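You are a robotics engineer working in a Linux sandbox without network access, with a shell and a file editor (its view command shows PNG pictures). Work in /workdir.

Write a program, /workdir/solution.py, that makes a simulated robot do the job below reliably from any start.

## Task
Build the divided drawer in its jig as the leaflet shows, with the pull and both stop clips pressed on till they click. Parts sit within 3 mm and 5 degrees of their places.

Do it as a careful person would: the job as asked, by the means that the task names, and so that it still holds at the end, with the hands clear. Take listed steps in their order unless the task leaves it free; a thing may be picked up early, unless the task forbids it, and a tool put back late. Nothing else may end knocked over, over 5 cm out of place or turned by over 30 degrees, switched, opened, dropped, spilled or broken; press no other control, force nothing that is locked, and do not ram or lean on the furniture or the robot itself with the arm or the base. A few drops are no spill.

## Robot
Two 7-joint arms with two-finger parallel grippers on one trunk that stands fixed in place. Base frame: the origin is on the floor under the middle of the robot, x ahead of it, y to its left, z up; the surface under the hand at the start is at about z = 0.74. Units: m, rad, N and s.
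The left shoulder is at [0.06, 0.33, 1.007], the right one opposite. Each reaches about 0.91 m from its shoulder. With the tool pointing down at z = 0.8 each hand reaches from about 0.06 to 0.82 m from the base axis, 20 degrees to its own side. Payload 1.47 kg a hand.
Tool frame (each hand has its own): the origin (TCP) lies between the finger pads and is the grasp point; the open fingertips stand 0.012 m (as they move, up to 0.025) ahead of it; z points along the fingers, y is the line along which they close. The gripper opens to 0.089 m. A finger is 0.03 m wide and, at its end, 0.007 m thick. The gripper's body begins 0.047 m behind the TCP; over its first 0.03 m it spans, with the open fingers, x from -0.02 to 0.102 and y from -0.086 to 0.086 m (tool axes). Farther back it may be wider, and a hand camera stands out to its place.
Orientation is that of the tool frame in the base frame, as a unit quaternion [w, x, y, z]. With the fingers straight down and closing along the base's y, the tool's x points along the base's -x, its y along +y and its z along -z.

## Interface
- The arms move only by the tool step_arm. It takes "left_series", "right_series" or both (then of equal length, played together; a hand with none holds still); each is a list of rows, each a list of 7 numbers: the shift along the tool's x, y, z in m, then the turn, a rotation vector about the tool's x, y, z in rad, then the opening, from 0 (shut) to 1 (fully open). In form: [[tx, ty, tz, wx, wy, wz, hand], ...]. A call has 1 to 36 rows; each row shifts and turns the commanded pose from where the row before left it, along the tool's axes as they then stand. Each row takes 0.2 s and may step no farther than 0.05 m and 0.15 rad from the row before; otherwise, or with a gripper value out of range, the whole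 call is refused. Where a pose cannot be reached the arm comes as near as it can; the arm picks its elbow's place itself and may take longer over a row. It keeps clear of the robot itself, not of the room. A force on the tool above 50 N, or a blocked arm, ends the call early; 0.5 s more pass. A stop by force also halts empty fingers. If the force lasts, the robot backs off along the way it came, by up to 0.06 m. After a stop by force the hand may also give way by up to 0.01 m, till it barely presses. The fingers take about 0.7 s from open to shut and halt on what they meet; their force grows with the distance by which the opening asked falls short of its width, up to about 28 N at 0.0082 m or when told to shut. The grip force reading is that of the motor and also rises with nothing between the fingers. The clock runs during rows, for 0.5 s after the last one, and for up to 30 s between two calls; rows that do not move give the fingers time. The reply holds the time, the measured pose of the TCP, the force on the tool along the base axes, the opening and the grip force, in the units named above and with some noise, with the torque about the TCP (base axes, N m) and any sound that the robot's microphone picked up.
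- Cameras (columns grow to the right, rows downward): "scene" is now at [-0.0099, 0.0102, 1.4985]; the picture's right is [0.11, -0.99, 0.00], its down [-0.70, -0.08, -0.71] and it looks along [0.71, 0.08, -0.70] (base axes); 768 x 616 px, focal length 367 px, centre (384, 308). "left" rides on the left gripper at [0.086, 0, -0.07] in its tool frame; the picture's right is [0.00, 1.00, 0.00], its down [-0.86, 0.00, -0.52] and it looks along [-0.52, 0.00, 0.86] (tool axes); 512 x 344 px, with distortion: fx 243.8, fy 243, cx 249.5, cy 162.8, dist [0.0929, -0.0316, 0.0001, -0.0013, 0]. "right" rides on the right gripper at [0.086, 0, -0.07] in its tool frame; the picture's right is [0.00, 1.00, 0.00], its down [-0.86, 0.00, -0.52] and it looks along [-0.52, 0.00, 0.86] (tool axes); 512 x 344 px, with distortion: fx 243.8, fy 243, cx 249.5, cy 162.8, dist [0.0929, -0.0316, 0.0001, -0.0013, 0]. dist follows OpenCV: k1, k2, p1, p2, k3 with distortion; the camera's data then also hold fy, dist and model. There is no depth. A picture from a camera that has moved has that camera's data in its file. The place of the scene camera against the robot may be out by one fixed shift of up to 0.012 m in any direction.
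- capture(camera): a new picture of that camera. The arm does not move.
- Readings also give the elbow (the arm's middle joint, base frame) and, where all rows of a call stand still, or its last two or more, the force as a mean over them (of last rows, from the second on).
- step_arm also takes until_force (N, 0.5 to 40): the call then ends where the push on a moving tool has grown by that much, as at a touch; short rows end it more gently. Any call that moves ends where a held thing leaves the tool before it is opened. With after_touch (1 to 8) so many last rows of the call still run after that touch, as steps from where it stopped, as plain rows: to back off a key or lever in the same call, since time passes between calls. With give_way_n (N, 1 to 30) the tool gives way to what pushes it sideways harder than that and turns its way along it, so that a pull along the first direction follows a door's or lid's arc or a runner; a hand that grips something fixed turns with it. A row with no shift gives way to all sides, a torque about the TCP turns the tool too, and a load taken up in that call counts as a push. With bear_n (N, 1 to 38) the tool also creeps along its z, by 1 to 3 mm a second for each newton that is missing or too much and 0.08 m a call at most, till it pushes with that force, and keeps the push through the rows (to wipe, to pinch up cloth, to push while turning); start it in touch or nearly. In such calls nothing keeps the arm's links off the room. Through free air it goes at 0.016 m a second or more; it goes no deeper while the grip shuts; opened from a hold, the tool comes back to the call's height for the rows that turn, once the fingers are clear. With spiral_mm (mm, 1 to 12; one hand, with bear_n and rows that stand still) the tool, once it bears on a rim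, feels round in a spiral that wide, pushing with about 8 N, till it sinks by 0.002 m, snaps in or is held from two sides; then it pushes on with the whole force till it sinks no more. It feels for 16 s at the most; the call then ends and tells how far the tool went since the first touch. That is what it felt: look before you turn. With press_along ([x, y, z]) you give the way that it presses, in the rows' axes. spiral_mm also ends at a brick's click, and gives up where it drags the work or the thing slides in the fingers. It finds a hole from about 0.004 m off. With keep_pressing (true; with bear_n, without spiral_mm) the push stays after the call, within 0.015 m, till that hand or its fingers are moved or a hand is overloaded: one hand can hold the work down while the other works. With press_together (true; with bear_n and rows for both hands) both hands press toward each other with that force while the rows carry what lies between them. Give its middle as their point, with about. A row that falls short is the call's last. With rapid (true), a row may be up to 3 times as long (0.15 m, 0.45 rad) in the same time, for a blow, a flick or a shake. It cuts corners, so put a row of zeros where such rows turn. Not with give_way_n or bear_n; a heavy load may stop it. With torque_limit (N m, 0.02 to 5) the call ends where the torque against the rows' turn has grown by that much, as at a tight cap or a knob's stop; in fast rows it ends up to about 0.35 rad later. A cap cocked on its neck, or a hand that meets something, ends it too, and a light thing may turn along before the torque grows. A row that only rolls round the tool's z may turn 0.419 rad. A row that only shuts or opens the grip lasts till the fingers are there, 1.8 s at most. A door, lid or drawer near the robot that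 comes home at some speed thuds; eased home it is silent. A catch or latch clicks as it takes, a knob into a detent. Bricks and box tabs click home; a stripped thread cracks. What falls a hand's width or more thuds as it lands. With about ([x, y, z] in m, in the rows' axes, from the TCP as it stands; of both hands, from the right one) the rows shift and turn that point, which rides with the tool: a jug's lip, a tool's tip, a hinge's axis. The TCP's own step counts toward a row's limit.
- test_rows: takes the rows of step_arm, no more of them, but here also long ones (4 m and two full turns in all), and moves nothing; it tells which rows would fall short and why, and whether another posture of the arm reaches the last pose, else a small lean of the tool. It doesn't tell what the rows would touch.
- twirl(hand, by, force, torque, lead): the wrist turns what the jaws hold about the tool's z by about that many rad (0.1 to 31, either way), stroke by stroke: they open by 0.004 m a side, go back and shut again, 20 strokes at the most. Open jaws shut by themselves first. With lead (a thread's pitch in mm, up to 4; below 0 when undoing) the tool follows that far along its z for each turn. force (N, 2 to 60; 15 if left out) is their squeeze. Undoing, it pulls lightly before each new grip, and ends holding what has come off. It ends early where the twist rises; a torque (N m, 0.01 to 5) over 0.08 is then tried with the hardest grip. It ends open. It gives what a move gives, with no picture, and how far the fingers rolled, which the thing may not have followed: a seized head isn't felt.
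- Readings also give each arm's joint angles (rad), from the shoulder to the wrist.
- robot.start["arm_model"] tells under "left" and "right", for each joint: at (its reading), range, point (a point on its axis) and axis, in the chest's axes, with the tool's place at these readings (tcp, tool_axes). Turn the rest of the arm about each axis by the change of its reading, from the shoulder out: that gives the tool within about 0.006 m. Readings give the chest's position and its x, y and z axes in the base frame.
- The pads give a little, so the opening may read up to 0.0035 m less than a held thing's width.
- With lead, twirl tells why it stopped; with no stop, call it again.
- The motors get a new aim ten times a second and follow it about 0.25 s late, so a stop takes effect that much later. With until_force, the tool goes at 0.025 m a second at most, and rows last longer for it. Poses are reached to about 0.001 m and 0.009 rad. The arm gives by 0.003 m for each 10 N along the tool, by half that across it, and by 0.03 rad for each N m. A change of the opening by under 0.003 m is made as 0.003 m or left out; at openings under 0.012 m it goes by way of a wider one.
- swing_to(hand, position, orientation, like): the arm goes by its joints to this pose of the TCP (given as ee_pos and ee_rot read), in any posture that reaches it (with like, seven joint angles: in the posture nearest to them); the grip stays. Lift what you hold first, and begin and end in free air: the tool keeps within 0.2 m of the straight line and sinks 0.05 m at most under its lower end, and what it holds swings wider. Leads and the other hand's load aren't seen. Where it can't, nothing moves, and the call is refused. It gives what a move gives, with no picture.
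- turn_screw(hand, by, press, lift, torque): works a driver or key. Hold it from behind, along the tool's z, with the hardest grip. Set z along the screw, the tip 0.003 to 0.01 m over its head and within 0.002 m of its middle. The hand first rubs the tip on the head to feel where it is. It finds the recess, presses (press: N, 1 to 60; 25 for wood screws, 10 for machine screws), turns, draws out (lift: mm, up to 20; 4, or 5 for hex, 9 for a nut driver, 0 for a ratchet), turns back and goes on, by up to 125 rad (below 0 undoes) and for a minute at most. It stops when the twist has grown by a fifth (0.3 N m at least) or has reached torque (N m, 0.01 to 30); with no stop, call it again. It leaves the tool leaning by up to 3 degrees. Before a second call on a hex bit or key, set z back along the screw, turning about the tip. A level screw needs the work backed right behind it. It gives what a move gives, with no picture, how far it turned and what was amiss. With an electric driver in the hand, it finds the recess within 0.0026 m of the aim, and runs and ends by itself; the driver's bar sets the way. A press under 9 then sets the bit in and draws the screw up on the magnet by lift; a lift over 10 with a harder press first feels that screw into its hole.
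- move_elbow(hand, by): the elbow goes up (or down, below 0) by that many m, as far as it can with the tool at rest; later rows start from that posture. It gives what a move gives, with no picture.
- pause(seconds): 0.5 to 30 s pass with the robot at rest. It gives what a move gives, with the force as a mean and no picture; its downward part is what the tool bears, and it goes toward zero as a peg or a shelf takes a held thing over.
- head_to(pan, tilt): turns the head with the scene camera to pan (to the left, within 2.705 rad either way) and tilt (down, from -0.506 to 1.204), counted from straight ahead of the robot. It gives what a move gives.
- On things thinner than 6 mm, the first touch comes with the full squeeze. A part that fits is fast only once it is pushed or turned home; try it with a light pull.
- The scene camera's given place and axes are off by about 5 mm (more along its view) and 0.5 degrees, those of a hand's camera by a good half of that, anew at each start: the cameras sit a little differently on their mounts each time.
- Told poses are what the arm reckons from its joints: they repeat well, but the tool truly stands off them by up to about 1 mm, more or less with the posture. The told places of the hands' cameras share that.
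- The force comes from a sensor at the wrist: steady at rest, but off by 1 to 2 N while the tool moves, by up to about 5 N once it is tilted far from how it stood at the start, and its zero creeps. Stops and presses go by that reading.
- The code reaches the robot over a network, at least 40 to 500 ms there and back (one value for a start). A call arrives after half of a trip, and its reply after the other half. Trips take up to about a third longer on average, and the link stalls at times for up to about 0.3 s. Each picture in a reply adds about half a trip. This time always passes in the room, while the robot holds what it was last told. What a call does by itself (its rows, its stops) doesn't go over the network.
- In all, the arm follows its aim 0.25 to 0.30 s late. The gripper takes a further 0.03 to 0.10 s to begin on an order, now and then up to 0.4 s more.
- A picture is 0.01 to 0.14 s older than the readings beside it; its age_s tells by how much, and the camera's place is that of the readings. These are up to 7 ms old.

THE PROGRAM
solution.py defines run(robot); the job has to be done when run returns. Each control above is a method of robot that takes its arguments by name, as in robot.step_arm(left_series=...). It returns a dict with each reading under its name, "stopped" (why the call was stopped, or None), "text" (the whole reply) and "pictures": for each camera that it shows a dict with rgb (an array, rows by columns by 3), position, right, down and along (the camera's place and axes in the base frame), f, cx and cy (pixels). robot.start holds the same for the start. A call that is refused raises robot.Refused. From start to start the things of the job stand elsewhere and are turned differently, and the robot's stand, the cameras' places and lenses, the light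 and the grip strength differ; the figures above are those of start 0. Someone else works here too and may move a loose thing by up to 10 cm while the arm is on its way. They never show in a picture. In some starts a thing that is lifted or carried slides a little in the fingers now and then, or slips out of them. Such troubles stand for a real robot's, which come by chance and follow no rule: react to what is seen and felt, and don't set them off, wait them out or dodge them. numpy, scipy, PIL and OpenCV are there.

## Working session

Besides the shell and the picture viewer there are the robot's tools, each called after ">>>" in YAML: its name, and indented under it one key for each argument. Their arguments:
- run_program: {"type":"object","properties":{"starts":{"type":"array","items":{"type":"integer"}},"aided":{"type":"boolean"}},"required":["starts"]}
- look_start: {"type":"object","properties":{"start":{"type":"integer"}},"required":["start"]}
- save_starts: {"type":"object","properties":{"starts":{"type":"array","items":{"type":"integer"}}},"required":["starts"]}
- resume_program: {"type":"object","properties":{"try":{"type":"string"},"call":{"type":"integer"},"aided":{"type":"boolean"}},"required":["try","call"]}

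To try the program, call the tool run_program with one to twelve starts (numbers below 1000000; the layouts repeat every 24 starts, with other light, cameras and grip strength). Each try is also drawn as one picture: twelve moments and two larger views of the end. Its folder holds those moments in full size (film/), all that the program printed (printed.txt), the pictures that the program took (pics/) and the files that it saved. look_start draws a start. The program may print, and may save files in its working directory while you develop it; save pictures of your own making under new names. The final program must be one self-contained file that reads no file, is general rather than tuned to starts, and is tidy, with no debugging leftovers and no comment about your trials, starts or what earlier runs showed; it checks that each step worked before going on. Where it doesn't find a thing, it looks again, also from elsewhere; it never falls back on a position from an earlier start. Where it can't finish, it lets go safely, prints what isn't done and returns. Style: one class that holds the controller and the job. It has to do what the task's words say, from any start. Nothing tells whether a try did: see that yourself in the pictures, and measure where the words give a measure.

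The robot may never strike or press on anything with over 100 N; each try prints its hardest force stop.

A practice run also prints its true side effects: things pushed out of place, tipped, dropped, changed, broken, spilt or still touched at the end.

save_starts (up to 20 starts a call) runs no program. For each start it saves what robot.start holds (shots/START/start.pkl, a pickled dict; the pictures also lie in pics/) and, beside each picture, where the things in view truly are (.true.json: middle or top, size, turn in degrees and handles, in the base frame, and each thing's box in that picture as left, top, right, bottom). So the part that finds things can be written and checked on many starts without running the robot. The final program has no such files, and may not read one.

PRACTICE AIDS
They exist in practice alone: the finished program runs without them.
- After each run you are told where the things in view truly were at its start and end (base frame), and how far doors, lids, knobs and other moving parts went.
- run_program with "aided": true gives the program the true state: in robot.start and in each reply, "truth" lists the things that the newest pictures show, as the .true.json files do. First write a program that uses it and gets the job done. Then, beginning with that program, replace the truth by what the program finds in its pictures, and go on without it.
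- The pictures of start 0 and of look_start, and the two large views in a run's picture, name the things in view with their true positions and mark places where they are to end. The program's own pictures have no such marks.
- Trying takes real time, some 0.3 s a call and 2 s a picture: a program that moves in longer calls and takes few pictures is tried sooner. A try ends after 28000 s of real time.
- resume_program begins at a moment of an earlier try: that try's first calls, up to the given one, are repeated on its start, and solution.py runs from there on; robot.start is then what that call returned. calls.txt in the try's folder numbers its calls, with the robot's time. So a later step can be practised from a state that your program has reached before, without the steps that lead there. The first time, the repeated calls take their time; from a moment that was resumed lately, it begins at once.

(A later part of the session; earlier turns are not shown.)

```bash
cd /workdir; cat src/c_arm.py src/d_move.py
```

```text
    # ------------------------------------------------------------------ kinematics

    def read_arm(self, hand):
        start = self.robot.start
        model = start["arm_model"][hand]
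        chest = shift(*start["chest position"])
        chest[:3, :3] = np.transpose(start["chest axes"])
        tool = shift(*model["tcp"])
        tool[:3, :3] = Rotation.from_matrix(np.transpose(model["tool_axes"])).as_matrix()
        tool = chest @ tool
        points, axes = carry(chest, np.array(model["point"])), np.array(model["axis"]) @ chest[:3, :3].T
        wrist = carry(inv(tool), points)[4]
        return Record(at=np.array(model["at"]), limits=np.transpose(model["range"]) + [[0.09], [-0.09]], tool=tool,
                      points=points, axes=axes / norm(axes, axis=1, keepdims=True), shoulder=points[0],
                      length=-wrist[2], offset=norm(wrist[:2]),
                      span=norm(points[3] - points[0]) + norm(points[4] - points[3]) - 0.011)

    def forward(self, hand, joints):
        """The tool's pose, and a point on each joint's axis and its direction."""
        arm = self.arms[hand]
        spin, offset, points, axes = np.eye(3), np.zeros(3), np.empty((7, 3)), np.empty((7, 3))
        for k in range(7):
            points[k], axes[k] = spin @ arm.points[k] + offset, spin @ arm.axes[k]
            spin = spin @ cv2.Rodrigues(arm.axes[k] * (joints[k] - arm.at[k]))[0]
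            offset = points[k] - spin @ arm.points[k]
        whole = shift(*offset)
        whole[:3, :3] = spin
        return whole @ arm.tool, points, axes

    def slack(self, hand, tool):
        """How much farther the arm could comfortably stretch."""
        arm = self.arms[hand]
        flange = tool[:3, 3] - arm.length * tool[:3, 2] - arm.shoulder
        ahead = flange @ tool[:3, 2]
        return arm.span - np.hypot(ahead, norm(flange - ahead * tool[:3, 2]) - arm.offset)

    def solve(self, hand, tool, seed=None):
        """Joint angles for a pose with the elbow as upright as may be, or None."""
        arm = self.arms[hand]
        low, high = arm.limits
        if self.slack(hand, tool) < -0.003:
            return None
        if seed is None:
            flange = tool[:3, 3] - arm.length * tool[:3, 2] - arm.shoulder
            seed = np.array([-np.arctan2(flange[1], flange[0]), 0.3, 0, 1.5, 0, 1, 0])
            rest = inv(self.forward(hand, seed)[0]) @ tool
            seed[6] = -np.arctan2(rest[1, 0] - rest[0, 1], rest[0, 0] + rest[1, 1])
        joints = np.clip(seed, low, high)
        for _ in range(60):
            now, points, axes = self.forward(hand, joints)
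            error = np.r_[tool[:3, 3] - now[:3, 3], 0.3 * rotation_vector(tool @ inv(now)), -0.003 * joints[2]]
            slopes = np.vstack([np.cross(axes, now[:3, 3] - points).T, 0.3 * axes.T, 0.003 * np.eye(7)[2]])
            for _ in range(2):
                step = np.linalg.solve(slopes.T @ slopes + 1e-5 * np.eye(7), slopes.T @ error)
                slopes[:, ((joints <= low) & (step < 0)) | ((joints >= high) & (step > 0))] = 0
            joints = np.clip(joints + step / max(1, np.abs(step).max() / 0.3), low, high)
            if np.abs(step).max() < 0.002:
                break
        easy = abs(joints[2]) < 0.9 and abs(joints[4]) < 2.2 and -1.4 < joints[5] < 2.4
        return joints if easy and norm(error[:6]) < MM else None

    # ------------------------------------------------------------------ motion

    def held(self, hand):
        return next((part for part in self.parts if part.hand == hand), None)

    def load(self, hand):
        """Points on the hand and on what it holds, in the tool's frame."""
        part = self.held(hand)
        points = self.hand_skin(self.width(hand))
        return points if part is None else np.vstack([points, carry(part.grip, self.shapes[part.kind].skin)])

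    def holds(self, hand, grasp):
        return -min(0.0035, grasp.width / 2) < self.width(hand) - grasp.width < 0.0035

    def heed(self, hand, reply):
        """Takes in the reply to a move, and returns why it stopped early, if it did."""
        self.now = reply
        self.clicks += any(sound in str(reply.get("heard")) for sound in ("snap", "click"))
        if reply["stopped"]:
            self.aim[hand] = self.tool(hand)
        for part in self.parts:
            if part.hand and self.opening[part.hand] == 0 and self.width(part.hand) < part.grasp.width / 2:
                part.seen = self.tool(part.hand) @ part.grip
                part.hand = part.pose = None
                raise Setback(f"the {part.name} slipped out of the fingers")
        return reply["stopped"]

    def follow(self, hand, poses, pace, rest=0, **options):
        """Moves the tool in straight lines through poses, then waits `rest` rows. Returns why it stopped, if it did."""
        grip, rows = min(self.opening[hand] / FULL_OPENING, 1.0), []
        for start, end in zip([self.aim[hand]] + poses, poses):
            way, spin = (end - start)[:3, 3], rotation_vector(inv(start) @ end)
            count = max(1, int(np.ceil(max(norm(way) / pace, norm(spin) / 0.1) - 1e-6)))
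            rows += [np.r_[way @ (start @ twist(spin * k / count))[:3, :3] / count, spin / count, grip].tolist()
                     for k in range(count)]
        rows += [[0.0] * 6 + [grip]] * rest
        for first in range(0, len(rows), 36):
            if self.heed(hand, self.robot.step_arm(**{hand + "_series": rows[first:first + 36]}, **options)):
                return self.now["stopped"]
        self.aim[hand] = poses[-1]
        return None

    def glide(self, hand, pose=None, opening=None, pace=0.015, **options):
        if opening is not None:
            self.opening[hand] = opening
        return self.follow(hand, [self.aim[hand] if pose is None else pose], pace, **options)

    def lift(self, hand, height, **options):
        return self.glide(hand, shift(z=height) @ self.aim[hand], **options)

    def settle(self, hand, pose):
        """Brings the measured pose as near to this one as the arm's steps allow."""
        self.glide(hand, pose, rest=2)
        for _ in range(3):
            tool = self.tool(hand)
            way = np.round(0.92 * (pose - tool)[:3, 3] / MM) * MM
            spin = np.round(0.92 * rotation_vector(pose @ inv(tool)) / TURN_STEP) * TURN_STEP
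            if not (way.any() or spin.any()):
                break
            aim = twist(spin) @ self.aim[hand]
            aim[:3, 3] = self.aim[hand][:3, 3] + way
            self.glide(hand, aim, rest=2)

    def route(self, hand, start, end, points, things, splits=2):
        """Postures to swing through from one posture to another, clear of all things, or None."""
        path = np.linspace(start, end, int(np.abs(end - start).max() / 0.06) + 3)
        tools = np.array([self.forward(hand, joints)[0] for joints in path])
        places = tools[:, :3, 3]
        astray = norm(places - np.linspace(places[0], places[-1], len(path)), axis=1).max()
        sag = places[[0, -1], 2].min() - places[:, 2].min()
        margin = np.clip(min(self.gaps(carry(tool, points), things).min() for tool in tools[[0, -1]]) - 0.003, MM, 0.02)
        if astray < 0.25 and sag < 0.07 and all(
                self.is_clear(hand, joints, tool, points, things, margin) for joints, tool in zip(path, tools)):
            return [end] if astray < 0.15 and sag < 0.035 else list(np.linspace(start, end, 4)[1:])
        inward = (self.arms[hand].shoulder - places.mean(0)) * [1, 1, 0]
        for up, back, share in itertools.product((0.02, 0.08, 0.16), (0.03, 0.1), (0.5, 0, 1)) if splits else ():
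            k = round(share * (len(path) - 1))
            middle = shift(*inward / norm(inward) * back) @ tools[k]
            middle[2, 3] = places[[0, k, -1], 2].max() + up
            between = self.solve(hand, middle, path[k])
            if between is not None and self.is_clear(hand, between, middle, points, things, 0.025):
                first = self.route(hand, start, between, points, things, splits - 1)
                second = first and self.route(hand, between, end, points, things, splits - 1)
                if second:
                    return first + second
        return None

    def swing(self, hand, pose, seed=None):
        """Takes the tool to a pose in free air, by the joints."""
        end = self.solve(hand, pose, seed)
        if end is None:
            raise Setback(f"the {hand} arm does not reach that far")
        route = self.route(hand, self.joints(hand), end, self.load(hand), self.things())
        if route is None:
            self.heed(hand, self.robot.move_elbow(hand=hand, by=0.15))
            route = self.route(hand, self.joints(hand), end, self.load(hand), self.things())
        if route is None:
            raise Setback(f"the {hand} arm finds no free way")
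        for joints in route:
            goal = pose if joints is route[-1] else self.forward(hand, joints)[0]
            if self.held(hand) and self.carry_leg(hand, joints, goal) or self.swing_leg(hand, joints, goal):
                raise Setback(f"the {hand} arm was stopped on its way")

    def carry_leg(self, hand, joints, pose):
        """Covers a swing's way in rows, which is gentler on a load."""
        path = np.linspace(self.joints(hand), joints, 40)
        tools = [self.forward(hand, between)[0] for between in path]
        steps = [max(norm((b - a)[:3, 3]) / 0.025, norm(rotation_vector(inv(a) @ b)) / 0.1) for a, b in zip(tools, tools[1:])]
        count = int(np.ceil(1.1 * sum(steps)))
        shares = np.interp(np.linspace(0, sum(steps), count + 1)[1:-1], np.cumsum([0] + steps), np.linspace(0, 1, 40))
        return self.follow(hand, [self.forward(hand, path[0] + share * (joints - path[0]))[0] for share in shares] + [pose], 0.03)

    def swing_leg(self, hand, joints, pose):
        """One swing; while it is refused, the same way is covered piece by piece in straight lines."""
        if np.abs(self.joints(hand) - joints).max() < 0.4 and norm((self.tool(hand) - pose)[:3, 3]) < 0.004:
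            return self.glide(hand, pose) if self.aim[hand] is not pose else None
        x, y, z, w = Rotation.from_matrix(pose[:3, :3]).as_quat().tolist()
        for between in np.linspace(self.joints(hand), joints, 6)[1:]:
            try:
                reply = self.robot.swing_to(hand=hand, position=pose[:3, 3].tolist(), orientation=[w, x, y, z],
                                            like=joints.tolist())
            except self.robot.Refused:
                if self.glide(hand, self.forward(hand, between)[0], pace=0.025):
                    return self.now["stopped"]
            else:
                self.aim[hand] = pose
                return self.heed(hand, reply)
        return self.glide(hand, pose)

    def rise(self, hand):
        top = self.overhead(hand, self.aim[hand], self.load(hand))
        if norm((top - self.aim[hand])[:3, 3]) > 0.004:
            self.glide(hand, top)

    def travel(self, hand, pose, seed=None, opening=None):
        """Up, across and down to a pose, with the other arm out of the way."""
        self.park(HANDS[hand == "left"])
        near = norm((pose - self.aim[hand])[:3, 3]) < 0.02 and norm(rotation_vector(inv(pose) @ self.aim[hand])) < 0.25
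        if not near:
            self.rise(hand)
            self.swing(hand, self.overhead(hand, pose, self.load(hand)), seed)
        if self.glide(hand, pose, opening, rest=1):
            raise Setback(f"the {hand} arm was stopped on its way down")

    def park(self, hand):
        """Draws an arm back beside its shoulder, out of the other's way and out of the head's view."""
        side = 1 if hand == "left" else -1
        pose = shift(*self.arms[hand].shoulder + [0.14, 0.22 * side, 0.045]) @ turn("z", 20 * side) @ turn("x", 180)
        if norm((pose - self.aim[hand])[:3, 3]) > 0.01:
            self.rise(hand)
            self.swing(hand, pose)
```

```bash
cd /workdir; cat src/e_plan.py src/m_job.py
```

```text
    # ------------------------------------------------------------------ planning

    def overhead(self, hand, tool, points):
        """A pose above the tool's, drawn in till it can be reached, that clears a whole drawer."""
        lowest = carry(tool, points)[:, 2].min()
        pose = shift(z=max(0.0, self.bench + 0.105 - lowest)) @ tool
        inward = (self.arms[hand].shoulder - pose[:3, 3]) * [1, 1, 0]
        while self.slack(hand, pose) < 0 and norm(pose[:3, 3] - tool[:3, 3]) < 0.3:
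            pose = shift(*inward / norm(inward) * 0.005) @ pose
        return pose

    def site(self, part, pose, things, rise=0.035, cost=0.0, slant=0, rest=None):
        """A pose at which a part is to be taken up or, if it has a `rest` to come to, let go."""
        itself = [] if rest is not None else [Record(name=part.name, kind=part.kind, pose=pose)]
        return Record(part=part, pose=pose, rest=rest, others=things, things=things + itself, rise=rise, cost=cost,
                      slant=slant, known={})

    def access(self, hand, grasp, site):
        """Joint angles at a site, if the hand can come down to it and go up again, loaded or not."""
        key = hand, id(grasp)
        if key not in site.known:
            site.known[key] = self.try_access(hand, grasp, site), grasp
        return site.known[key][0]

    def try_access(self, hand, grasp, site):
        tool = site.pose @ (grasp.approach if site.rest is None else grasp.pose)
        above = shift(z=site.rise) @ tool
        if min(self.slack(hand, tool), self.slack(hand, above)) < 0:
            return None
        opened, shut = self.hand_skin(grasp.opening), self.hand_skin(grasp.width)
        if (self.gaps(carry(tool, opened), site.things, 0.002).min() < 0.0018
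                or self.gaps(carry(tool, shut), site.others, 0.002).min() < 0.0012):
            return None
        joints = self.solve(hand, tool)
        if joints is None or not self.is_clear(hand, joints, tool, opened, site.things, 0.0018):
            return None
        loaded = np.vstack([opened, carry(inv(grasp.pose), self.shapes[site.part.kind].skin)])
        top = self.overhead(hand, above, loaded)
        raised = self.solve(hand, top, joints)
        if raised is None or np.abs(raised - joints).max() > 0.9:
            return None
        for share in (0.3, 0.6, 1):
            pose = shift(*(top - above)[:3, 3] * share) @ above
            if not self.is_clear(hand, raised, pose, loaded, site.others, 0.005):
                return None
        return joints

    def grasp_pose(self, facing, lean, offset, top, depth, width):
        """A tool pose with the camera toward `facing` and the pads `depth` below `top`, their middle at `offset`."""
        angle, tip = np.radians(abs(lean)), self.fingertip(width)
        corner = tip * np.sin(angle) - 0.0156 * np.cos(angle)
        middle = corner + (min(0.0312 * np.cos(angle), depth / np.tan(angle + 1e-9)) - depth * np.tan(angle)) / 2
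        height = top - depth + tip * np.cos(angle) + 0.0156 * np.sin(angle)
        return turn("z", facing) @ shift(offset - np.sign(lean) * middle, 0, height) @ turn("y", -lean) @ turn("x", 180)

    def grasps(self, part, pose):
        """Ways to take a part that rests at this pose, the easiest first."""
        level = shift(*pose[:3, 3]) @ turn("z", heading(pose))
        outline = carry(inv(level) @ pose, self.shapes[part.kind].skin)
        top, leans, skews = outline[:, 2].max(), (0, 10, 20, 30, 40, 45), (0, -15, 15, -25, 25)
        # Each kind: facing, spare opening, depths (mm), leans, offsets (mm), skews, and whether it suits the drawer.
        if part.kind in PANELS:
            kinds = [(0, 16, (31, 21), leans, (0, 20, 40, 60, 88), (0,), True)]
        elif part.kind == "clip" and pose[2, 2] > 0.9:
            kinds = [(90, 12, (12.2,), leans, (0,), (0,), True), (0, 12, (11,), leans, (0, 8), (0,), False)]
        elif part.kind == "clip":
            kinds = [(90, 12, (24, 19, 14), leans, (0,), (0, -20, 20), False),
                     (0, 8, (24.5, 13), leans, (0, 4, 8, 12), (0,), False)]
        else:
            depths = (30,) if part.kind == "bin" else (11.8,)
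            kinds = [(facing, 14, depths, leans + (55,), (0, 12, 24), skews, False) for facing in (0, 90)]
            kinds.append((90, 14, (26, 19), leans[:-1], (0,), (0,), True) if part.kind == "bin"
                         else (0, 14, depths, leans, (0,), (0,), True))
        found = []
        for facing, spare, depths, leans, offsets, skews, final in kinds:
            for depth in depths:
                between = outline[outline[:, 2] > top - depth * MM]
                low, high = between.min(0), between.max(0)
                length, width = (high - low)[[1, 0] if facing else [0, 1]]
                if part.kind == "bin" and final:
                    width = PARTITION
                base = inv(pose) @ level @ shift(*(low + high)[:2] / 2)
                for flip, lean, offset, skew in itertools.product((0, 180), leans, offsets, skews):
                    if offset * MM <= max(length / 2 - 0.012, 0.012):
                        held = base @ self.grasp_pose(facing + flip, lean, -offset * MM, top, depth * MM, width)
                        cost = lean / 40 + offset / 40 + (depths[0] - depth) / 12 + abs(skew) / 10 - spare / 10
                        found.append(Record(pose=held, approach=base @ turn("z", skew) @ inv(base) @ held, width=width,
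                                            opening=min(width + (spare + abs(skew) / 2) * MM, FULL_OPENING),
                                            cost=cost, final=final))
        return sorted(found, key=lambda grasp: grasp.cost)

    def righting_grasps(self, side):
        """Grasps on the ends of a fallen clip, from so far aside that the hand can stand it up."""
        width = self.shapes["clip"].size[0]
        poses = {slope: shift(0, side * 0.0042, 0.0083) @ turn("x", -side * slope) @ turn("z", side * 90)
                 @ turn("x", 180) @ shift(z=-self.fingertip(width)) for slope in (59, 64, 55)}
        return [Record(pose=pose, approach=pose, width=width, opening=width + 0.012, cost=abs(slope - 60) / 10)
                for slope, pose in poses.items()]

    def seats(self, part, things):
        """Sites at which the part may be let go in the drawer; a far wall may be set in aslant."""
        place, rise = self.jig.pose @ part.place, part.drop + 0.008
        seats = [self.site(part, place @ turn("z", flip), things, rise, rest=place @ turn("z", flip))
                 for flip in ((0, 180) if part.kind in SYMMETRIC else (0,))]
        if part.kind == "back":
            seats += [self.site(part, place @ shift(y=0.0072) @ turn("x", -slant) @ shift(y=-0.008), things, rise,
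                                1 + slant / 4, slant, place) for slant in range(4, 19, 2)]
        return seats

    def best_move(self, start, grasps, goals):
        """The cheapest choice of hand, grasp and goal that works at both ends."""
        best = None
        for grasp, goal in sorted(itertools.product(grasps, goals), key=lambda pair: pair[0].cost + pair[1].cost):
            if best and grasp.cost + goal.cost >= best.cost:
                break
            for hand in HANDS:
                if (start.known.get((hand, id(grasp)), [True])[0] is None or self.access(hand, grasp, goal) is None
                        or self.access(hand, grasp, start) is None):
                    continue
                ends = np.array([self.access(hand, grasp, site) for site in (start, goal)])
                cost = (grasp.cost + goal.cost + 0.1 * np.ptp(ends[:, 6]) + 0.5 * np.abs(ends[:, 2]).sum()
                        + 0.6 * np.maximum(1.1 - ends[:, 3], 0).sum() + 2 * np.maximum(ends[:, 3] - 2.7, 0).sum())
                if best is None or cost < best.cost:
                    best = Record(hand=hand, grasp=grasp, start=start, goal=goal, cost=cost, final=False)
        return best

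    def resting(self, kind, place, yaw, roll):
        """The pose of a part that touches the bench with its middle over a place."""
        shape = self.shapes[kind]
        pose = turn("z", yaw) @ turn("x", roll) @ shift(*-shape.middle)
        return shift(place[0], place[1], self.bench - carry(pose, shape.skin)[:, 2].min()) @ pose

    def free_places(self, part, things):
        """Places on the bare bench with room for the part: roomy ones between the arms first."""
        room = norm(self.shapes[part.kind].size[:2]) / 2
        places = np.c_[self.bare[:, :2], np.full(len(self.bare), self.bench + 0.004)]
        gaps = self.gaps(places, [thing for thing in things if thing.kind != "bench"], 0.13)
        spare = np.minimum(gaps, self.bare[:, 2]) - room
        between = (self.arms["left"].shoulder + self.arms["right"].shoulder)[:2] / 2 + [0.45, 0]
        chosen = []
        for k in np.argsort(norm(places[:, :2] - between, axis=1) - 3 * np.minimum(spare, 0.03) - 3 * gaps):
            if spare[k] > 0.01 and all(norm(places[k] - other) > 0.06 for other in chosen):
                chosen.append(places[k])
        return chosen[:24]

    def set_down(self, start, grasps, places, rolls, later, onward):
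        """A move to one of the places, such that `onward` finds a way on from there."""
        part = start.part
        grasps = list(itertools.islice(
            (grasp for grasp in grasps if any(self.access(hand, grasp, start) is not None for hand in HANDS)), 8))
        for place in places if grasps else []:
            goals = []
            for yaw in range(0, 360, 30):
                rest = self.resting(part.kind, place, yaw, rolls[0])
                then = onward(self.site(part, rest, later))
                goals += [self.site(part, self.resting(part.kind, place, yaw, roll), start.others, rest=rest,
                                    cost=then.cost + abs(roll - rolls[0]) / 15) for roll in rolls if then]
            move = self.best_move(start, grasps, goals)
            if move:
                return move
        return None

    def next_move(self, part, things, later=None):
        """The part's next move: into the drawer, or else to where it can go on from, now or among `later` things."""
        things, then = ([thing for thing in group if thing.name != part.name] for group in (things, later or things))
        start, seats = self.site(part, part.pose, things), self.seats(part, then)
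        finals = [grasp for grasp in self.grasps(part, np.eye(4)) if grasp.final]
        roll = np.degrees(np.arctan2(part.pose[2, 1], part.pose[2, 2]))
        upright = abs(roll) < 20
        move = upright and not later and self.best_move(start, finals, seats)
        if move:
            move.final = True
            return move
        places = self.free_places(part, things + then)
        grasps = self.grasps(part, part.pose) if upright else self.righting_grasps(np.sign(roll))
        rolls = (0,) if upright else np.sign(roll) * np.array([0, 20, 25])
        move = self.set_down(start, grasps, places, rolls, then, lambda site: self.best_move(site, finals, seats))
        if move or upright:
            return move
        return self.set_down(start, self.grasps(part, part.pose), places, (roll,), then, lambda site: next(
            (grasp for grasp in grasps for hand in HANDS if self.access(hand, grasp, site) is not None), None))

    def things_before(self, part):
        """The bench as it will be when a part's turn comes."""
        earlier = list(itertools.takewhile(lambda other: other is not part, self.parts))
        built = [Record(name=other.name, kind=other.kind, pose=self.jig.pose @ other.place) for other in earlier]
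        return built + [thing for thing in self.things() if all(thing is not other for other in earlier)]

    # ------------------------------------------------------------------ handling parts

    def take(self, part, move):
        """Picks the part up. Returns False, with nothing touched, if it does not lie as the move was planned."""
        hand, grasp, site = move.hand, move.grasp, move.start
        self.travel(hand, shift(z=site.rise) @ part.pose @ grasp.approach, self.access(hand, grasp, site), grasp.opening)
        self.look_at(part, hand)
        change = inv(site.pose @ grasp.approach) @ part.pose @ grasp.approach
        change = max(norm(change[:3, 3]) / 0.002, norm(rotation_vector(change)) / 0.05)
        if change > 6 or change > 1 and self.access(hand, grasp, self.site(part, part.pose, site.others)) is None:
            return False
        self.settle(hand, shift(z=site.rise) @ part.pose @ grasp.approach)
        above = self.aim[hand]
        blocked = self.lift(hand, -site.rise, pace=0.004, until_force=6)
        if not blocked:
            self.glide(hand, rest=1)
            miss = inv(self.tool(hand)) @ part.pose @ grasp.approach
            self.glide(hand, opening=0, rest=2)
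        if blocked or not self.holds(hand, grasp):
            self.glide(hand, opening=grasp.opening, rest=1)
            self.glide(hand, above)
            raise Setback(f"the grasp on the {part.name} failed")
        part.grip = shift(miss[0, 3], 0, miss[2, 3]) @ twist(rotation_vector(miss) * [0, 1, 0]) @ inv(grasp.pose)
        part.hand, part.grasp = hand, grasp
        self.lift(hand, site.rise, pace=0.008)
        return True

    def bring(self, part, move, site):
        """Carries the held part to above a site, and sees how it sits in the fingers now."""
        hand = move.hand
        above = shift(z=site.rise) @ site.pose @ inv(part.grip)
        self.travel(hand, self.overhead(hand, shift(z=0.01) @ above, self.load(hand)), self.access(hand, move.grasp, site))
        self.look_at_held(part)

    def let_go(self, part, move, rest):
        self.glide(move.hand, opening=move.grasp.opening, rest=2)
        part.hand, part.pose = None, rest
        self.lift(move.hand, 0.035, pace=0.01, rest=1)

    def put_down(self, part, move, site):
        """Sets the held part on the bench, feeling for it."""
        hand = move.hand
        self.bring(part, move, site)
        self.settle(hand, shift(z=0.012) @ site.pose @ inv(part.grip))
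        self.lift(hand, -0.013, pace=0.001, until_force=3)
        self.let_go(part, move, site.pose if site.rest is None else site.rest)

    def hops(self, part, seat):
        """Small shifts of a seat at which to feel for the way in, the nearest first."""
        steps = sorted(itertools.product((0, 1, -1, 2, -2), repeat=2), key=lambda step: np.hypot(1.1 * step[0], step[1]))
        level = turn("z", heading(seat))
        return [shift(*level[:3, :2] @ step * MM) @ seat for step in steps]

    def insert(self, part, move):
        """Feels the held part into its seat and pushes it home. Returns whether it went in."""
        hand = move.hand
        for attempt in range(3):
            self.settle(hand, shift(z=part.drop + 0.005) @ move.goal.pose @ inv(part.grip))
            seat = self.look_at_seat(part, move.goal.pose)
            for hop in self.hops(part, seat)[:(5, 9, 21)[attempt]]:
                tool = hop @ inv(part.grip)
                self.settle(hand, shift(z=part.drop + 0.003) @ tool)
                above = self.aim[hand]
                if self.push_home(part, hand, tool):
                    return True
                self.glide(hand, above, pace=0.008)
        return False

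    def push_home(self, part, hand, tool):
        def proud():
            return (self.tool(hand) - tool)[2, 3]
        self.lift(hand, -0.012, pace=0.001, until_force=3)
        if proud() > part.drop - 0.003:
            return False
        self.lift(hand, -proud() - 0.005, pace=0.001 if part.kind in PRESS_POINTS else 0.003, until_force=8)
        return proud() < 0.0025

    def press_on(self, part, hand):
        """Presses on a clip or the pull with shut fingertips, harder and harder till it clicks."""
        point = carry(part.pose, np.array([PRESS_POINTS[part.kind]]) * MM)[0]
        for extra in range(0, 30, 5):
            tool = self.aim[hand] @ turn("y", extra)
            tip = [-0.0156 * np.clip(tool[2, 0] / 0.08, -1, 1), 0, self.fingertip(0)]
            tool[:3, 3] = point - tool[:3, :3] @ tip
            if min(self.slack(hand, tool), self.slack(hand, shift(z=0.012) @ tool)) > -0.002:
                break
        clicks = self.clicks
        self.glide(hand, shift(z=0.012) @ tool, opening=0, rest=2)
        self.settle(hand, shift(z=0.012) @ tool)
        above, unloaded = self.aim[hand], self.force(hand)
        self.lift(hand, -0.012, pace=0.002, until_force=4)
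        for _ in range(12):
            if self.clicks > clicks or (self.force(hand) - unloaded)[2] > 39 or self.lift(hand, -0.003, pace=0.001):
                break
        self.glide(hand, above, pace=0.004)
        self.lift(hand, 0.01, rest=1)
        return self.clicks > clicks

    def make_move(self, part, move):
        if not self.take(part, move):
            return
        if not move.final:
            self.put_down(part, move, move.goal)
            return
        self.bring(part, move, move.goal)
        clicks = self.clicks
        if not self.insert(part, move):
            self.lift(move.hand, 0.005)
            self.put_down(part, move, move.start)
            raise Setback(f"the {part.name} did not go in")
        if move.goal.slant:
            self.set_upright(part, move)
        self.let_go(part, move, move.goal.rest)
        fast = part.kind not in PRESS_POINTS or self.clicks > clicks or self.press_on(part, move.hand)
        part.done = self.is_seated(part, move.hand) and fast

    def set_upright(self, part, move):
        """Nudges a wall that was set in aslant upright, with the back of the near finger as the fingers open."""
        hand, start = move.hand, self.aim[move.hand]
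        self.glide(hand, opening=move.grasp.width + 0.004, rest=1)
        outward = -move.goal.rest[:3, 1]
        axis = np.cross(outward, [0, 0, 1])
        way = 0.037 * np.radians(move.goal.slant) + 0.012
        for extra in range(0, 16):
            end = twist(axis * np.radians(extra)) @ start
            end[:3, 3] = start[:3, 3] + outward * (way - 0.025 * np.radians(extra)) + [0, 0, 0.003]
            if min(self.slack(hand, end), self.slack(hand, shift(z=0.035) @ end)) > -0.003:
                break
        self.glide(hand, opening=move.grasp.width + 0.024, rest=1)
        self.glide(hand, end, pace=0.002, until_force=4)
        move.grasp.opening = self.opening[hand]

    # ------------------------------------------------------------------ the job

    def fit(self, part):
        """Moves a part on, by as many moves as it takes, till it sits in the drawer."""
        trouble = None
        for _ in range(14):
            try:
                if part.pose is None:
                    self.find(part)
                move = self.next_move(part, self.things())
                if move is None:
                    raise Setback(f"no hand gets at the {part.name}")
                self.make_move(part, move)
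            except (Setback, self.robot.Refused) as setback:
                trouble = setback
                self.recover(part, setback)
            if part.done:
                return
        raise Setback(trouble or f"the {part.name} would not sit right")

    def clear_the_way(self):
        """Shifts beforehand the loose parts that the growing drawer would put out of reach."""
        for part in self.parts:
            if part.kind not in PANELS and part.pose is not None:
                later = self.things_before(part)
                for _ in range(3):
                    move = not self.next_move(part, later) and self.next_move(part, self.things(), later)
                    if not move:
                        break
                    self.make_move(part, move)
```

```bash
cd /workdir; cat src/f_view.py src/g_fit.py src/h_survey.py
```

```text
    # ------------------------------------------------------------------ cameras

    @staticmethod
    def camera_pose(picture):
        pose = shift(*picture["position"])
        pose[:3, :3] = Rotation.from_matrix(np.transpose([picture[key] for key in ("right", "down", "along")])).as_matrix()
        return pose

    def see(self, camera):
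        self.now = self.robot.capture(camera=camera)
        return self.make_view(camera, self.now["pictures"][camera])

    def make_view(self, camera, picture):
        """A picture freed of distortion, with its camera's true pose and the pixels that no finger covers."""
        lens = np.array([[picture["f"], 0, picture["cx"]], [0, picture.get("fy", picture["f"]), picture["cy"]], [0, 0, 1]])
        rgb, distortion = np.asarray(picture["rgb"], np.float32), np.array(picture.get("dist", np.zeros(5)), float)
        maps = cv2.initUndistortRectifyMap(lens, distortion, None, lens, rgb.shape[1::-1], cv2.CV_32FC1)
        free = cv2.remap(np.ones(rgb.shape[:2], np.uint8), *maps, cv2.INTER_NEAREST)
        view = Record(camera=camera, pose=self.camera_pose(picture) @ self.mounts[camera], lens=lens, maps={},
                      image=np.clip(cv2.remap(rgb, *maps, cv2.INTER_CUBIC, borderMode=cv2.BORDER_REPLICATE), 0, 255))
        if camera in HANDS:
            view.tool, view.opening = self.tool(camera), self.width(camera)
            free[self.cover(view, view.tool, self.finger_boxes(view.opening)) > 0] = 0
        view.free = cv2.erode(free, np.ones((5, 5), np.uint8), borderValue=0, borderType=cv2.BORDER_CONSTANT) > 0
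        view.tints = self.tints(view)
        return view

    def tints(self, view):
        """For each colour, how likely each pixel is to have it. The bare bench sets the white balance."""
        red, green, blue = np.log(cv2.GaussianBlur(view.image, (0, 0), 0.8) + 4).transpose(2, 0, 1)
        tones = np.dstack([red - green, blue - green, np.maximum(np.maximum(red, green), blue)])
        places = np.c_[self.bare[:, :2], np.full(len(self.bare), self.bench + MM)][self.bare[:, 2] > 0.02]
        places = places[self.pick(view.free, self.project(view, places)[0])]
        places = places[~self.hidden(view.pose[:3, 3], places, self.things())]
        if len(places) > 40 or view.camera not in self.balance:
            samples = self.pick(tones, self.project(view, places)[0]) if len(places) else tones[view.free]
            self.balance[view.camera] = np.median(samples, axis=0)
        tones -= self.balance[view.camera]
        odds = {}
        for colour, (*middle, angle, along, across, bright) in COLOURS.items():
            axes = np.float32(turn("z", angle)[:3, :3] / [along, across, bright])
            odds[colour] = (1 + (((tones - np.float32(middle)) @ axes) ** 2).sum(2) / 8) ** -5.5 / (along * across * bright)
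        odds["bench"] *= 3
        total = sum(odds.values()) + 0.05
        return {colour: np.float32(value / total) for colour, value in odds.items()}

    @staticmethod
    def project(view, points):
        """Pixels and depths of points."""
        local = (points - view.pose[:3, 3]) @ (view.pose[:3, :3] @ view.lens.T)
        return local[..., :2] / np.maximum(local[..., 2:], 0.005), local[..., 2]

    @staticmethod
    def cast(view, pixels, height):
        """The points at a height that pixels show."""
        rays = np.c_[pixels, np.ones(len(pixels))] @ inv(view.lens).T @ view.pose[:3, :3].T
        return view.pose[:3, 3] + rays * (height - view.pose[2, 3]) / np.minimum(rays[:, 2:], -1e-3)

    @staticmethod
    def pick(image, pixels):
        """An image's values at the nearest pixels; those outside get the values of its border."""
        columns, rows = (np.clip(pixels[..., k] + 0.5, 0, image.shape[1 - k] - 1).astype(int) for k in (0, 1))
        return image[rows, columns]

    def cover(self, view, pose, boxes):
        """The pixels that boxes cover."""
        mask = np.zeros(view.image.shape[:2], np.uint8)
        for box in boxes:
            pixels, depths = self.project(view, carry(pose, np.array(list(itertools.product(*box.reshape(3, 2))))))
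            if depths.max() > 0.02:
                cv2.fillConvexPoly(mask, cv2.convexHull(np.round(pixels * 4).astype(np.int32)), 1, shift=2)
        return mask

    def hidden(self, eye, points, things):
        """Which of the points are hidden from an eye by one of the things."""
        hidden = np.zeros(len(points), bool)
        for thing in (thing for thing in things if thing.kind not in ("trunk", "bench")):
            shape, inward = self.shapes[thing.kind], inv(thing.pose)
            start = carry(inward, eye[None])[0]
            rays = carry(inward, points) - start + 1e-12
            rows = np.arange(len(points))
            for cells in (np.c_[shape.middle - shape.size / 2, shape.middle + shape.size / 2].reshape(1, 6), shape.cells):
                ends = (cells.reshape(-1, 3, 2) - start[:, None]) / rays[rows, None, :, None]
                enter, leave = ends.min(3).max(2), ends.max(3).min(2)
                rows = rows[((enter < leave) & (leave > 0) & (enter < 1 - 0.0006 / norm(rays[rows], axis=1)[:, None])).any(1)]
            hidden[rows] = True
        return hidden

    def viewpoints(self, hand, target, distance, count, things):
        """Tool poses from which a hand's camera sees a point, as unlike each other as may be."""
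        found = []
        for lean, facing in itertools.product((5, 20, 35, 50), range(0, 360, 30)):
            tool = turn("z", facing) @ turn("y", -lean) @ turn("x", 180)
            camera = tool @ self.cameras[hand]
            tool[:3, 3] = target - distance * camera[:3, 2] - camera[:3, 3]
            joints = self.solve(hand, tool)
            top = self.overhead(hand, tool, self.hand_skin(FULL_OPENING))
            if (joints is not None and joints[3] < 2.7 and self.solve(hand, top, joints) is not None
                    and all(self.is_clear(hand, joints, pose, self.hand_skin(FULL_OPENING), things, 0.025)
                            for pose in (tool, top))
                    and not self.hidden(target - distance * camera[:3, 2], target[None], things)[0]):
                found.append(Record(tool=tool, joints=joints, along=camera[:3, 2], cost=lean / 400 + abs(joints[6]) / 50))
        chosen = []
        while found and len(chosen) < count:
            chosen.append(max(found, key=lambda spot: -spot.cost + min(
                [0.7] + [norm(spot.along - other.along) for other in chosen])))
            found = [spot for spot in found if norm(spot.along - chosen[-1].along) > 0.15]
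        return sorted(chosen, key=lambda spot: spot.joints[6])

    # ------------------------------------------------------------------ fitting shapes to pictures

    def trace(self, view, edges, spacing):
        """Points along edges, about `spacing` pixels apart in a view, and the edges' directions there."""
        lengths = norm(edges[:, 1] - edges[:, 0], axis=1)
        counts = np.ceil(np.clip(lengths / 0.0007, 1, 200)).astype(int)
        owner = np.repeat(np.arange(len(edges)), counts)
        shares = (np.arange(len(owner)) - (np.cumsum(counts) - counts)[owner] + 0.5) / counts[owner]
        steps = ((edges[:, 1] - edges[:, 0]) / counts[:, None])[owner]
        points = edges[owner, 0] + steps * (shares * counts[owner])[:, None]
        pixels, depths = self.project(view, points)
        sizes = norm(self.project(view, points + steps)[0] - pixels, axis=1)
        inner = (0.5 - np.abs(shares - 0.5)) * counts[owner] * sizes > 1
        shown = inner & (depths > 0.03) & (np.abs(pixels / view.image.shape[1::-1] - 0.5) < 0.49).all(1)
        weights = shown * np.minimum(sizes / spacing * np.clip(60 / (sizes * counts[owner] + 1), 1, 4) ** 0.5, 1)
        chosen = np.diff(np.floor(np.cumsum(weights)), prepend=0) > 0
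        return points[chosen], unit(steps[chosen])

    def outline(self, view, thing, others=(), spacing=4.0):
        """The points of a thing's edges that a view shows. Where they are its rim, it lies to their left."""
        eye = view.pose[:3, 3]
        points, along = self.trace(view, carry(thing.pose, self.shapes[thing.kind].edges), spacing)
        facing = ~self.hidden(eye, points, [thing])
        points, along = points[facing], along[facing]
        shown = self.pick(view.free, self.project(view, points)[0]) & ~self.hidden(eye, points, others)
        points, along = points[shown], along[shown]
        across = unit(np.cross(along, points - eye)) * 0.004 * norm(points - eye, axis=1, keepdims=True)
        left, right = self.hidden(eye, eye + 9 * (np.vstack([points + across, points - across]) - eye), [thing]).reshape(2, -1)
        return Record(view=view, points=points, along=np.where(left[:, None], along, -along), rim=left != right,
                      missing=np.sum(~shown))

    def measure(self, view, points, along, reach):
        """For points on edges: how far (pixels) the picture's nearest clear edge lies to their left, how clear
        it is, and by how many pixels a shift of the point would take it to the left."""
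        pixels, depths = self.project(view, points)
        ahead = unit(self.project(view, points + along * 1e-4)[0] - pixels)
        left = np.c_[ahead[:, 1], -ahead[:, 0]]
        steps = np.arange(-reach - 1, reach + 1.1, 0.5)
        grid = (pixels[:, None] + steps[:, None] * left[:, None]).astype(np.float32)
        colours = np.mean([cv2.remap(view.image, grid + np.float32(k * ahead[:, None]), None, cv2.INTER_CUBIC)
                           for k in (-1, 0, 1)], axis=0)
        slopes = norm(colours[:, 2:] - colours[:, :-2], axis=2)
        clarity = slopes[:, 1:-1] / (colours.mean((1, 2))[:, None] + 60) * 25
        peaks = (slopes[:, 1:-1] >= slopes[:, 2:]) & (slopes[:, 1:-1] > slopes[:, :-2])
        best = np.argmax(peaks * clarity / (1 + 0.5 * clarity) * np.exp(-(steps[2:-2] / reach) ** 2), axis=1)
        rows = np.arange(len(points))
        before, peak, after = (slopes[rows, best + k] for k in range(3))
        misses = steps[best + 2] + np.clip(0.25 * (after - before) / (2 * peak - before - after + 1e-6), -0.25, 0.25)
        gains = np.c_[left, -(left * pixels).sum(1)] @ view.lens @ view.pose[:3, :3].T / depths[:, None]
        return misses, (peaks * clarity ** 2 / (1 + clarity ** 2))[rows, best], gains

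    def align(self, outlines, frame, doubt, reaches=(3, 2, 1.5), play=0.0):
        """The motion that lays outlines on their pictures' edges, and the share of their points that then lie on one.

        `doubt` is how far they may be off along and about the frame's axes; each camera but the last may be off by `play`.
        """
        outlines = [outline for outline in outlines if len(outline.points)]
        if not outlines:
            return np.eye(4), 0.0
        scale = np.r_[doubt, np.full(3 * len(outlines) - 3, play + 1e-7)]
        state = np.zeros(len(scale))
        for reach in reaches:
            motion, shifts = nudges(frame, state[None, :6])[0], np.r_[state[6:], 0, 0, 0].reshape(-1, 3)
            blocks = []
            for k, outline in enumerate(outlines):
                points = carry(motion, outline.points) + shifts[k]
                misses, clarity, gains = self.measure(outline.view, points, outline.along @ motion[:3, :3].T, reach)
                slopes = np.zeros((len(points), len(outlines) + 2, 3))
                slopes[:, 0], slopes[:, 1] = gains @ frame[:3, :3], np.cross(points - frame[:3, 3], gains) @ frame[:3, :3]
                slopes[:, k + 2] = gains
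                blocks.append(np.c_[misses, clarity, slopes.reshape(len(points), -1)[:, :-3] * scale])
            table = np.vstack(blocks)
            misses, clarity, slopes = table[:, 0], table[:, 1], table[:, 2:]
            step = np.zeros(len(scale))
            for width in (reach, reach / 2, reach / 3, reach / 3):
                weights = clarity / (1 + ((misses - slopes @ step) / width) ** 2) ** 2
                step = np.linalg.solve(slopes.T * weights @ slopes + np.eye(len(scale)),
                                       slopes.T @ (weights * misses) - state / scale)
            state += step * scale
        return nudges(frame, state[None, :6])[0], np.mean(clarity * (np.abs(misses - slopes @ step) < 0.8))

    def cues(self, view, colour, blur):
        """Maps, blurred by so many pixels, of the edges' doubled direction, and of a colour's slope and presence."""
        if "edges" not in view.maps:
            smooth = cv2.GaussianBlur(view.image, (0, 0), 0.7)
            dx, dy = cv2.Scharr(smooth, -1, 1, 0) / 32, cv2.Scharr(smooth, -1, 0, 1) / 32
            doubled = (dx * dx - dy * dy + 2j * dx * dy).sum(2)
            slope, normal = np.sqrt(np.abs(doubled)), np.exp(0.5j * np.angle(doubled))
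            rows, columns = np.indices(slope.shape)
            sides = [cv2.remap(slope, np.float32(columns + k * normal.real), np.float32(rows + k * normal.imag),
                               cv2.INTER_LINEAR) for k in (-1, 1)]
            clarity = slope / (smooth.mean(2) + 60) * 40
            edges = normal ** 2 * (slope >= np.maximum(*sides)) * view.free * clarity ** 2 / (1 + clarity ** 2)
            view.maps["edges"] = np.float32(np.dstack([edges.real, edges.imag]))
        if (colour, blur) not in view.maps:
            edges = cv2.GaussianBlur(view.maps["edges"], (0, 0), blur) * 2.5 * blur
            tint = cv2.GaussianBlur(view.tints[colour], (0, 0), blur)
            slopes = np.dstack(np.gradient(tint)[::-1]) * 2.5 * blur
            maps = np.dstack([edges / np.maximum(norm(edges, axis=2, keepdims=True), 1), slopes, tint])
            view.maps[colour, blur] = cv2.copyMakeBorder(maps[1:-1, 1:-1], 1, 1, 1, 1, cv2.BORDER_CONSTANT)
        return view.maps[colour, blur]

    def likeness(self, outlines, colour, motions, blur):
        """How well the outlines of a thing of some colour match their pictures after each of these motions."""
        total, count = np.zeros(len(motions)), 0
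        for outline in outlines:
            view = outline.view
            count += len(outline.points) + 0.3 * outline.missing + 3
            pixels, ahead = (self.project(view, carry(motions, points))[0]
                             for points in (outline.points, outline.points + outline.along * 1e-4))
            dx, dy = np.moveaxis(unit(ahead - pixels), 2, 0)
            cosine, sine, right, down, tint = np.moveaxis(self.pick(self.cues(view, colour, blur), pixels), 2, 0)
            total += (cosine * (dy * dy - dx * dx) - 2 * sine * dx * dy + outline.rim * (right * dy - down * dx)
                      + np.minimum(tint, 0.4)).sum(1)
        return total / count

    def climb(self, guess, outlines, colour, doubt, blur, rounds):
        """Improves the `motion` by which a guess moves its outlines, in its `frame`, by random steps."""
        pixel = min(norm(outline.view.pose[:3, 3] - guess.frame[:3, 3]) / outline.view.lens[0, 0] for outline in outlines)
        finest = np.minimum(0.4 * blur * pixel / np.repeat([1, guess.size], 3), doubt)
        for _ in range(rounds):
            sizes = finest * (1.5 * doubt / finest) ** (self.chance.random((100, 6)) ** 2)
            steps = self.chance.normal(size=(100, 6)) * sizes * (self.chance.random((100, 6)) < 0.5)
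            steps[0] = 0
            trials = guess.motion + steps
            scores = (self.likeness(outlines, colour, nudges(guess.frame, trials), blur)
                      - 0.01 * ((trials / doubt) ** 2).sum(1))
            guess.motion, guess.score = trials[np.argmax(scores)], scores.max()

    def locate(self, part, seeds, views, doubt, others, frame=None, blurs=(3, 1.5)):
        """Guesses at a part's pose that start from seeds and match the views, the best first.

        `doubt` is how far a seed may be off, in the given frame or else in a level one at the part's middle.
        """
        shape, guesses = self.shapes[part.kind], []
        for seed in seeds:
            level = shift(*carry(seed, shape.middle[None])[0]) @ turn("z", heading(seed))
            guesses.append(Record(kind=part.kind, pose=seed, seed=seed, frame=level if frame is None else frame,
                                  motion=np.zeros(6), size=shape.size.max() / 2))
        for blur in blurs:
            for guess in guesses:
                outlines = [self.outline(view, guess, others if len(guesses) < 12 else (), 2 * blur) for view in views]
                undo = guess.seed @ inv(guess.pose)
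                for outline in outlines:
                    outline.points, outline.along = carry(undo, outline.points), outline.along @ undo[:3, :3].T
                self.climb(guess, outlines, part.colour, doubt, blur, 3 if len(guesses) > 11 else 12)
                guess.pose = nudges(guess.frame, guess.motion[None])[0] @ guess.seed
            guesses = sorted(guesses, key=lambda guess: -guess.score)[:max(4, len(guesses) // 4)]
        for guess in guesses:
            outlines = [self.outline(view, guess, others, 2) for view in views]
            guess.pose = self.align(outlines, guess.frame, doubt, (2, 1.5), MM)[0] @ guess.pose
            guess.outlines = [self.outline(view, guess, others, 2) for view in views]
            guess.score = self.likeness(guess.outlines, part.colour, np.eye(4)[None], 1.5)[0]
        return sorted(guesses, key=lambda guess: -guess.score)

    # ------------------------------------------------------------------ getting to know the bench

    def finger_outlines(self, hand, views, motion):
        """The fingers' outlines in views, all in the tool's frame, after a motion of the fingers."""
        outlines = []
        for view in views:
            own = Record(pose=inv(view.tool) @ view.pose, lens=view.lens, image=view.image, tints=view.tints, free=True, maps={})
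            edges = np.array(FINGER_EDGES[int(view.opening > 0.055):]) * MM + [0, view.opening / 2, self.fingertip(view.opening)]
            points, along = self.trace(own, carry(motion, np.vstack([edges, edges[:, ::-1] * [1, -1, 1]])), 2)
            outlines.append(Record(view=own, points=points, along=along, rim=True, missing=0))
        return outlines

    def calibrate(self, hand, views):
        """Finds how a hand's camera truly sits, from where it sees the fingers at several openings."""
        guess, doubt = Record(frame=np.eye(4), motion=np.zeros(6), size=0.05), spread(3, 3, 3, 0.2, 0.2, 0.2)
        outlines = self.finger_outlines(hand, views, np.eye(4))
        for blur in (4, 2):
            self.climb(guess, outlines, "finger", doubt, blur, 15)
        motion = nudges(guess.frame, guess.motion[None])[0]
        correction, share = self.align(self.finger_outlines(hand, views, motion), guess.frame, doubt)
        camera = inv(views[0].tool) @ views[0].pose
        change = inv(camera) @ inv(correction @ motion) @ camera
        self.mounts[hand] = self.mounts[hand] @ change
        for view in views:
            view.pose = view.pose @ change
        return share

    def patches(self, view, colours, height, things=()):
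        """Patches of these colours over the bench that none of the things covers: their places at a height, and areas."""
        mask = np.uint8(sum(view.tints[colour] for colour in colours) > 0.5) * view.free
        for thing in things:
            if thing.kind not in ("bench", "trunk"):
                mask[cv2.dilate(self.cover(view, thing.pose, self.shapes[thing.kind].cells), np.ones((3, 3))) > 0] = 0
        count, labels, stats, middles = cv2.connectedComponentsWithStats(cv2.morphologyEx(mask, cv2.MORPH_OPEN, np.ones((3, 3))))
        found = []
        for label in range(1, count):
            place, right, down = self.cast(view, middles[label] + [[0, 0], [1, 0], [0, 1]], self.bench + height)
            found.append(Record(place=place, area=stats[label, cv2.CC_STAT_AREA] * norm(np.cross(right - place, down - place)),
                                points=self.cast(view, np.argwhere(labels == label)[:, ::-1], self.bench + height)))
        return found

    def spot_felt(self, view):
        """The pose of the jig, from the felt of the drawer's bottom that lies in it, or None."""
        felt = Record(kind="felt", colour="felt")
        for patch in self.patches(view, ["felt"], 0.0137):
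            if 0.6 < patch.area / np.prod(self.shapes["felt"].size[:2]) < 1.3:
                narrow = np.linalg.eigh(np.cov(patch.points[:, :2].T))[1][:, 0]
                seed = shift(*patch.place[:2], self.bench) @ turn("z", np.degrees(np.arctan(narrow[1] / narrow[0])))
                guess = self.locate(felt, [seed], [view], spread(10, 10, 0, 0, 0, 4), ())[0]
                if guess.score > 0.8:
                    return guess.pose
        return None

    def spot_leaflet(self, views, near=None):
        """The pose of the leaflet, which leans back somewhere behind the jig, or None."""
        seeds = [near] if near is not None else [
            self.jig.pose @ shift(x, y) @ turn("z", yaw - 90) @ turn("x", -29)
            for x in (0.14, 0.19, 0.24, 0.29) for y in np.arange(-0.3, 0.31, 0.05) for yaw in (-12, 12)]
        guess = self.locate(Record(kind="sheet", colour="white"), seeds, views, spread(25, 25, 0, 0, 0, 10),
                            [thing for thing in self.things() if thing.kind != "leaflet"], blurs=(6, 3, 1.5))[0]
        return guess.pose if guess.score > 0.45 else None

    def map_bench(self, view):
        """Lists places on the bench's top, each with its distance from the rim or from anything unknown."""
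        wood = sum(view.tints[colour] for colour in ("bench", "pale")) > 0.4
        for thing in self.things():
            if thing.kind not in ("bench", "trunk", "leaflet"):
                wood |= cv2.dilate(self.cover(view, thing.pose, self.shapes[thing.kind].cells), np.ones((9, 9))) > 0
        grid = np.stack(np.meshgrid(np.arange(0, 1.2, 0.005), np.arange(-1, 1, 0.005), self.bench, indexing="ij"), -1)[:, :, 0]
        top, under = (self.pick(wood, self.project(view, grid - [0, 0, depth])[0]) for depth in (0, 0.01))
        top = ndimage.binary_opening(ndimage.binary_fill_holes(ndimage.binary_closing(top & under, iterations=2)), np.ones((15, 15)))
        labels = ndimage.label(top)[0]
        room = ndimage.distance_transform_edt(labels == np.argmax(np.bincount(labels[top]))) * 0.005
        table = np.dstack([grid[..., :2], room])[::2, ::2].reshape(-1, 3)
        self.bare = table[table[:, 2] > 0]

    def correct_head(self, view):
        """Finds how the head's camera truly sits, from the things whose places the hands have measured."""
        felt = next(thing for thing in self.fixtures if thing.kind == "felt")
        moved = self.locate(Record(kind="felt", colour="felt"), [felt.pose], [view], spread(12, 12, 12, 0, 0, 0.3), (),
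                            blurs=(6, 3, 1.5))[0].pose @ inv(felt.pose)
        known = [thing for thing in self.things() if thing is felt or thing.kind in PANELS + ("bin",)]
        for reaches in ((3, 2), (1.5, 1.5)):
            change = inv(view.pose) @ inv(moved) @ view.pose
            self.mounts["scene"], view.pose = self.mounts["scene"] @ change, view.pose @ change
            outlines = [self.outline(view, thing, self.things(), 3) for thing in known]
            moved = self.align(outlines, self.jig.pose, spread(3, 3, 6, 0.4, 0.4, 0.4), reaches)[0]
```

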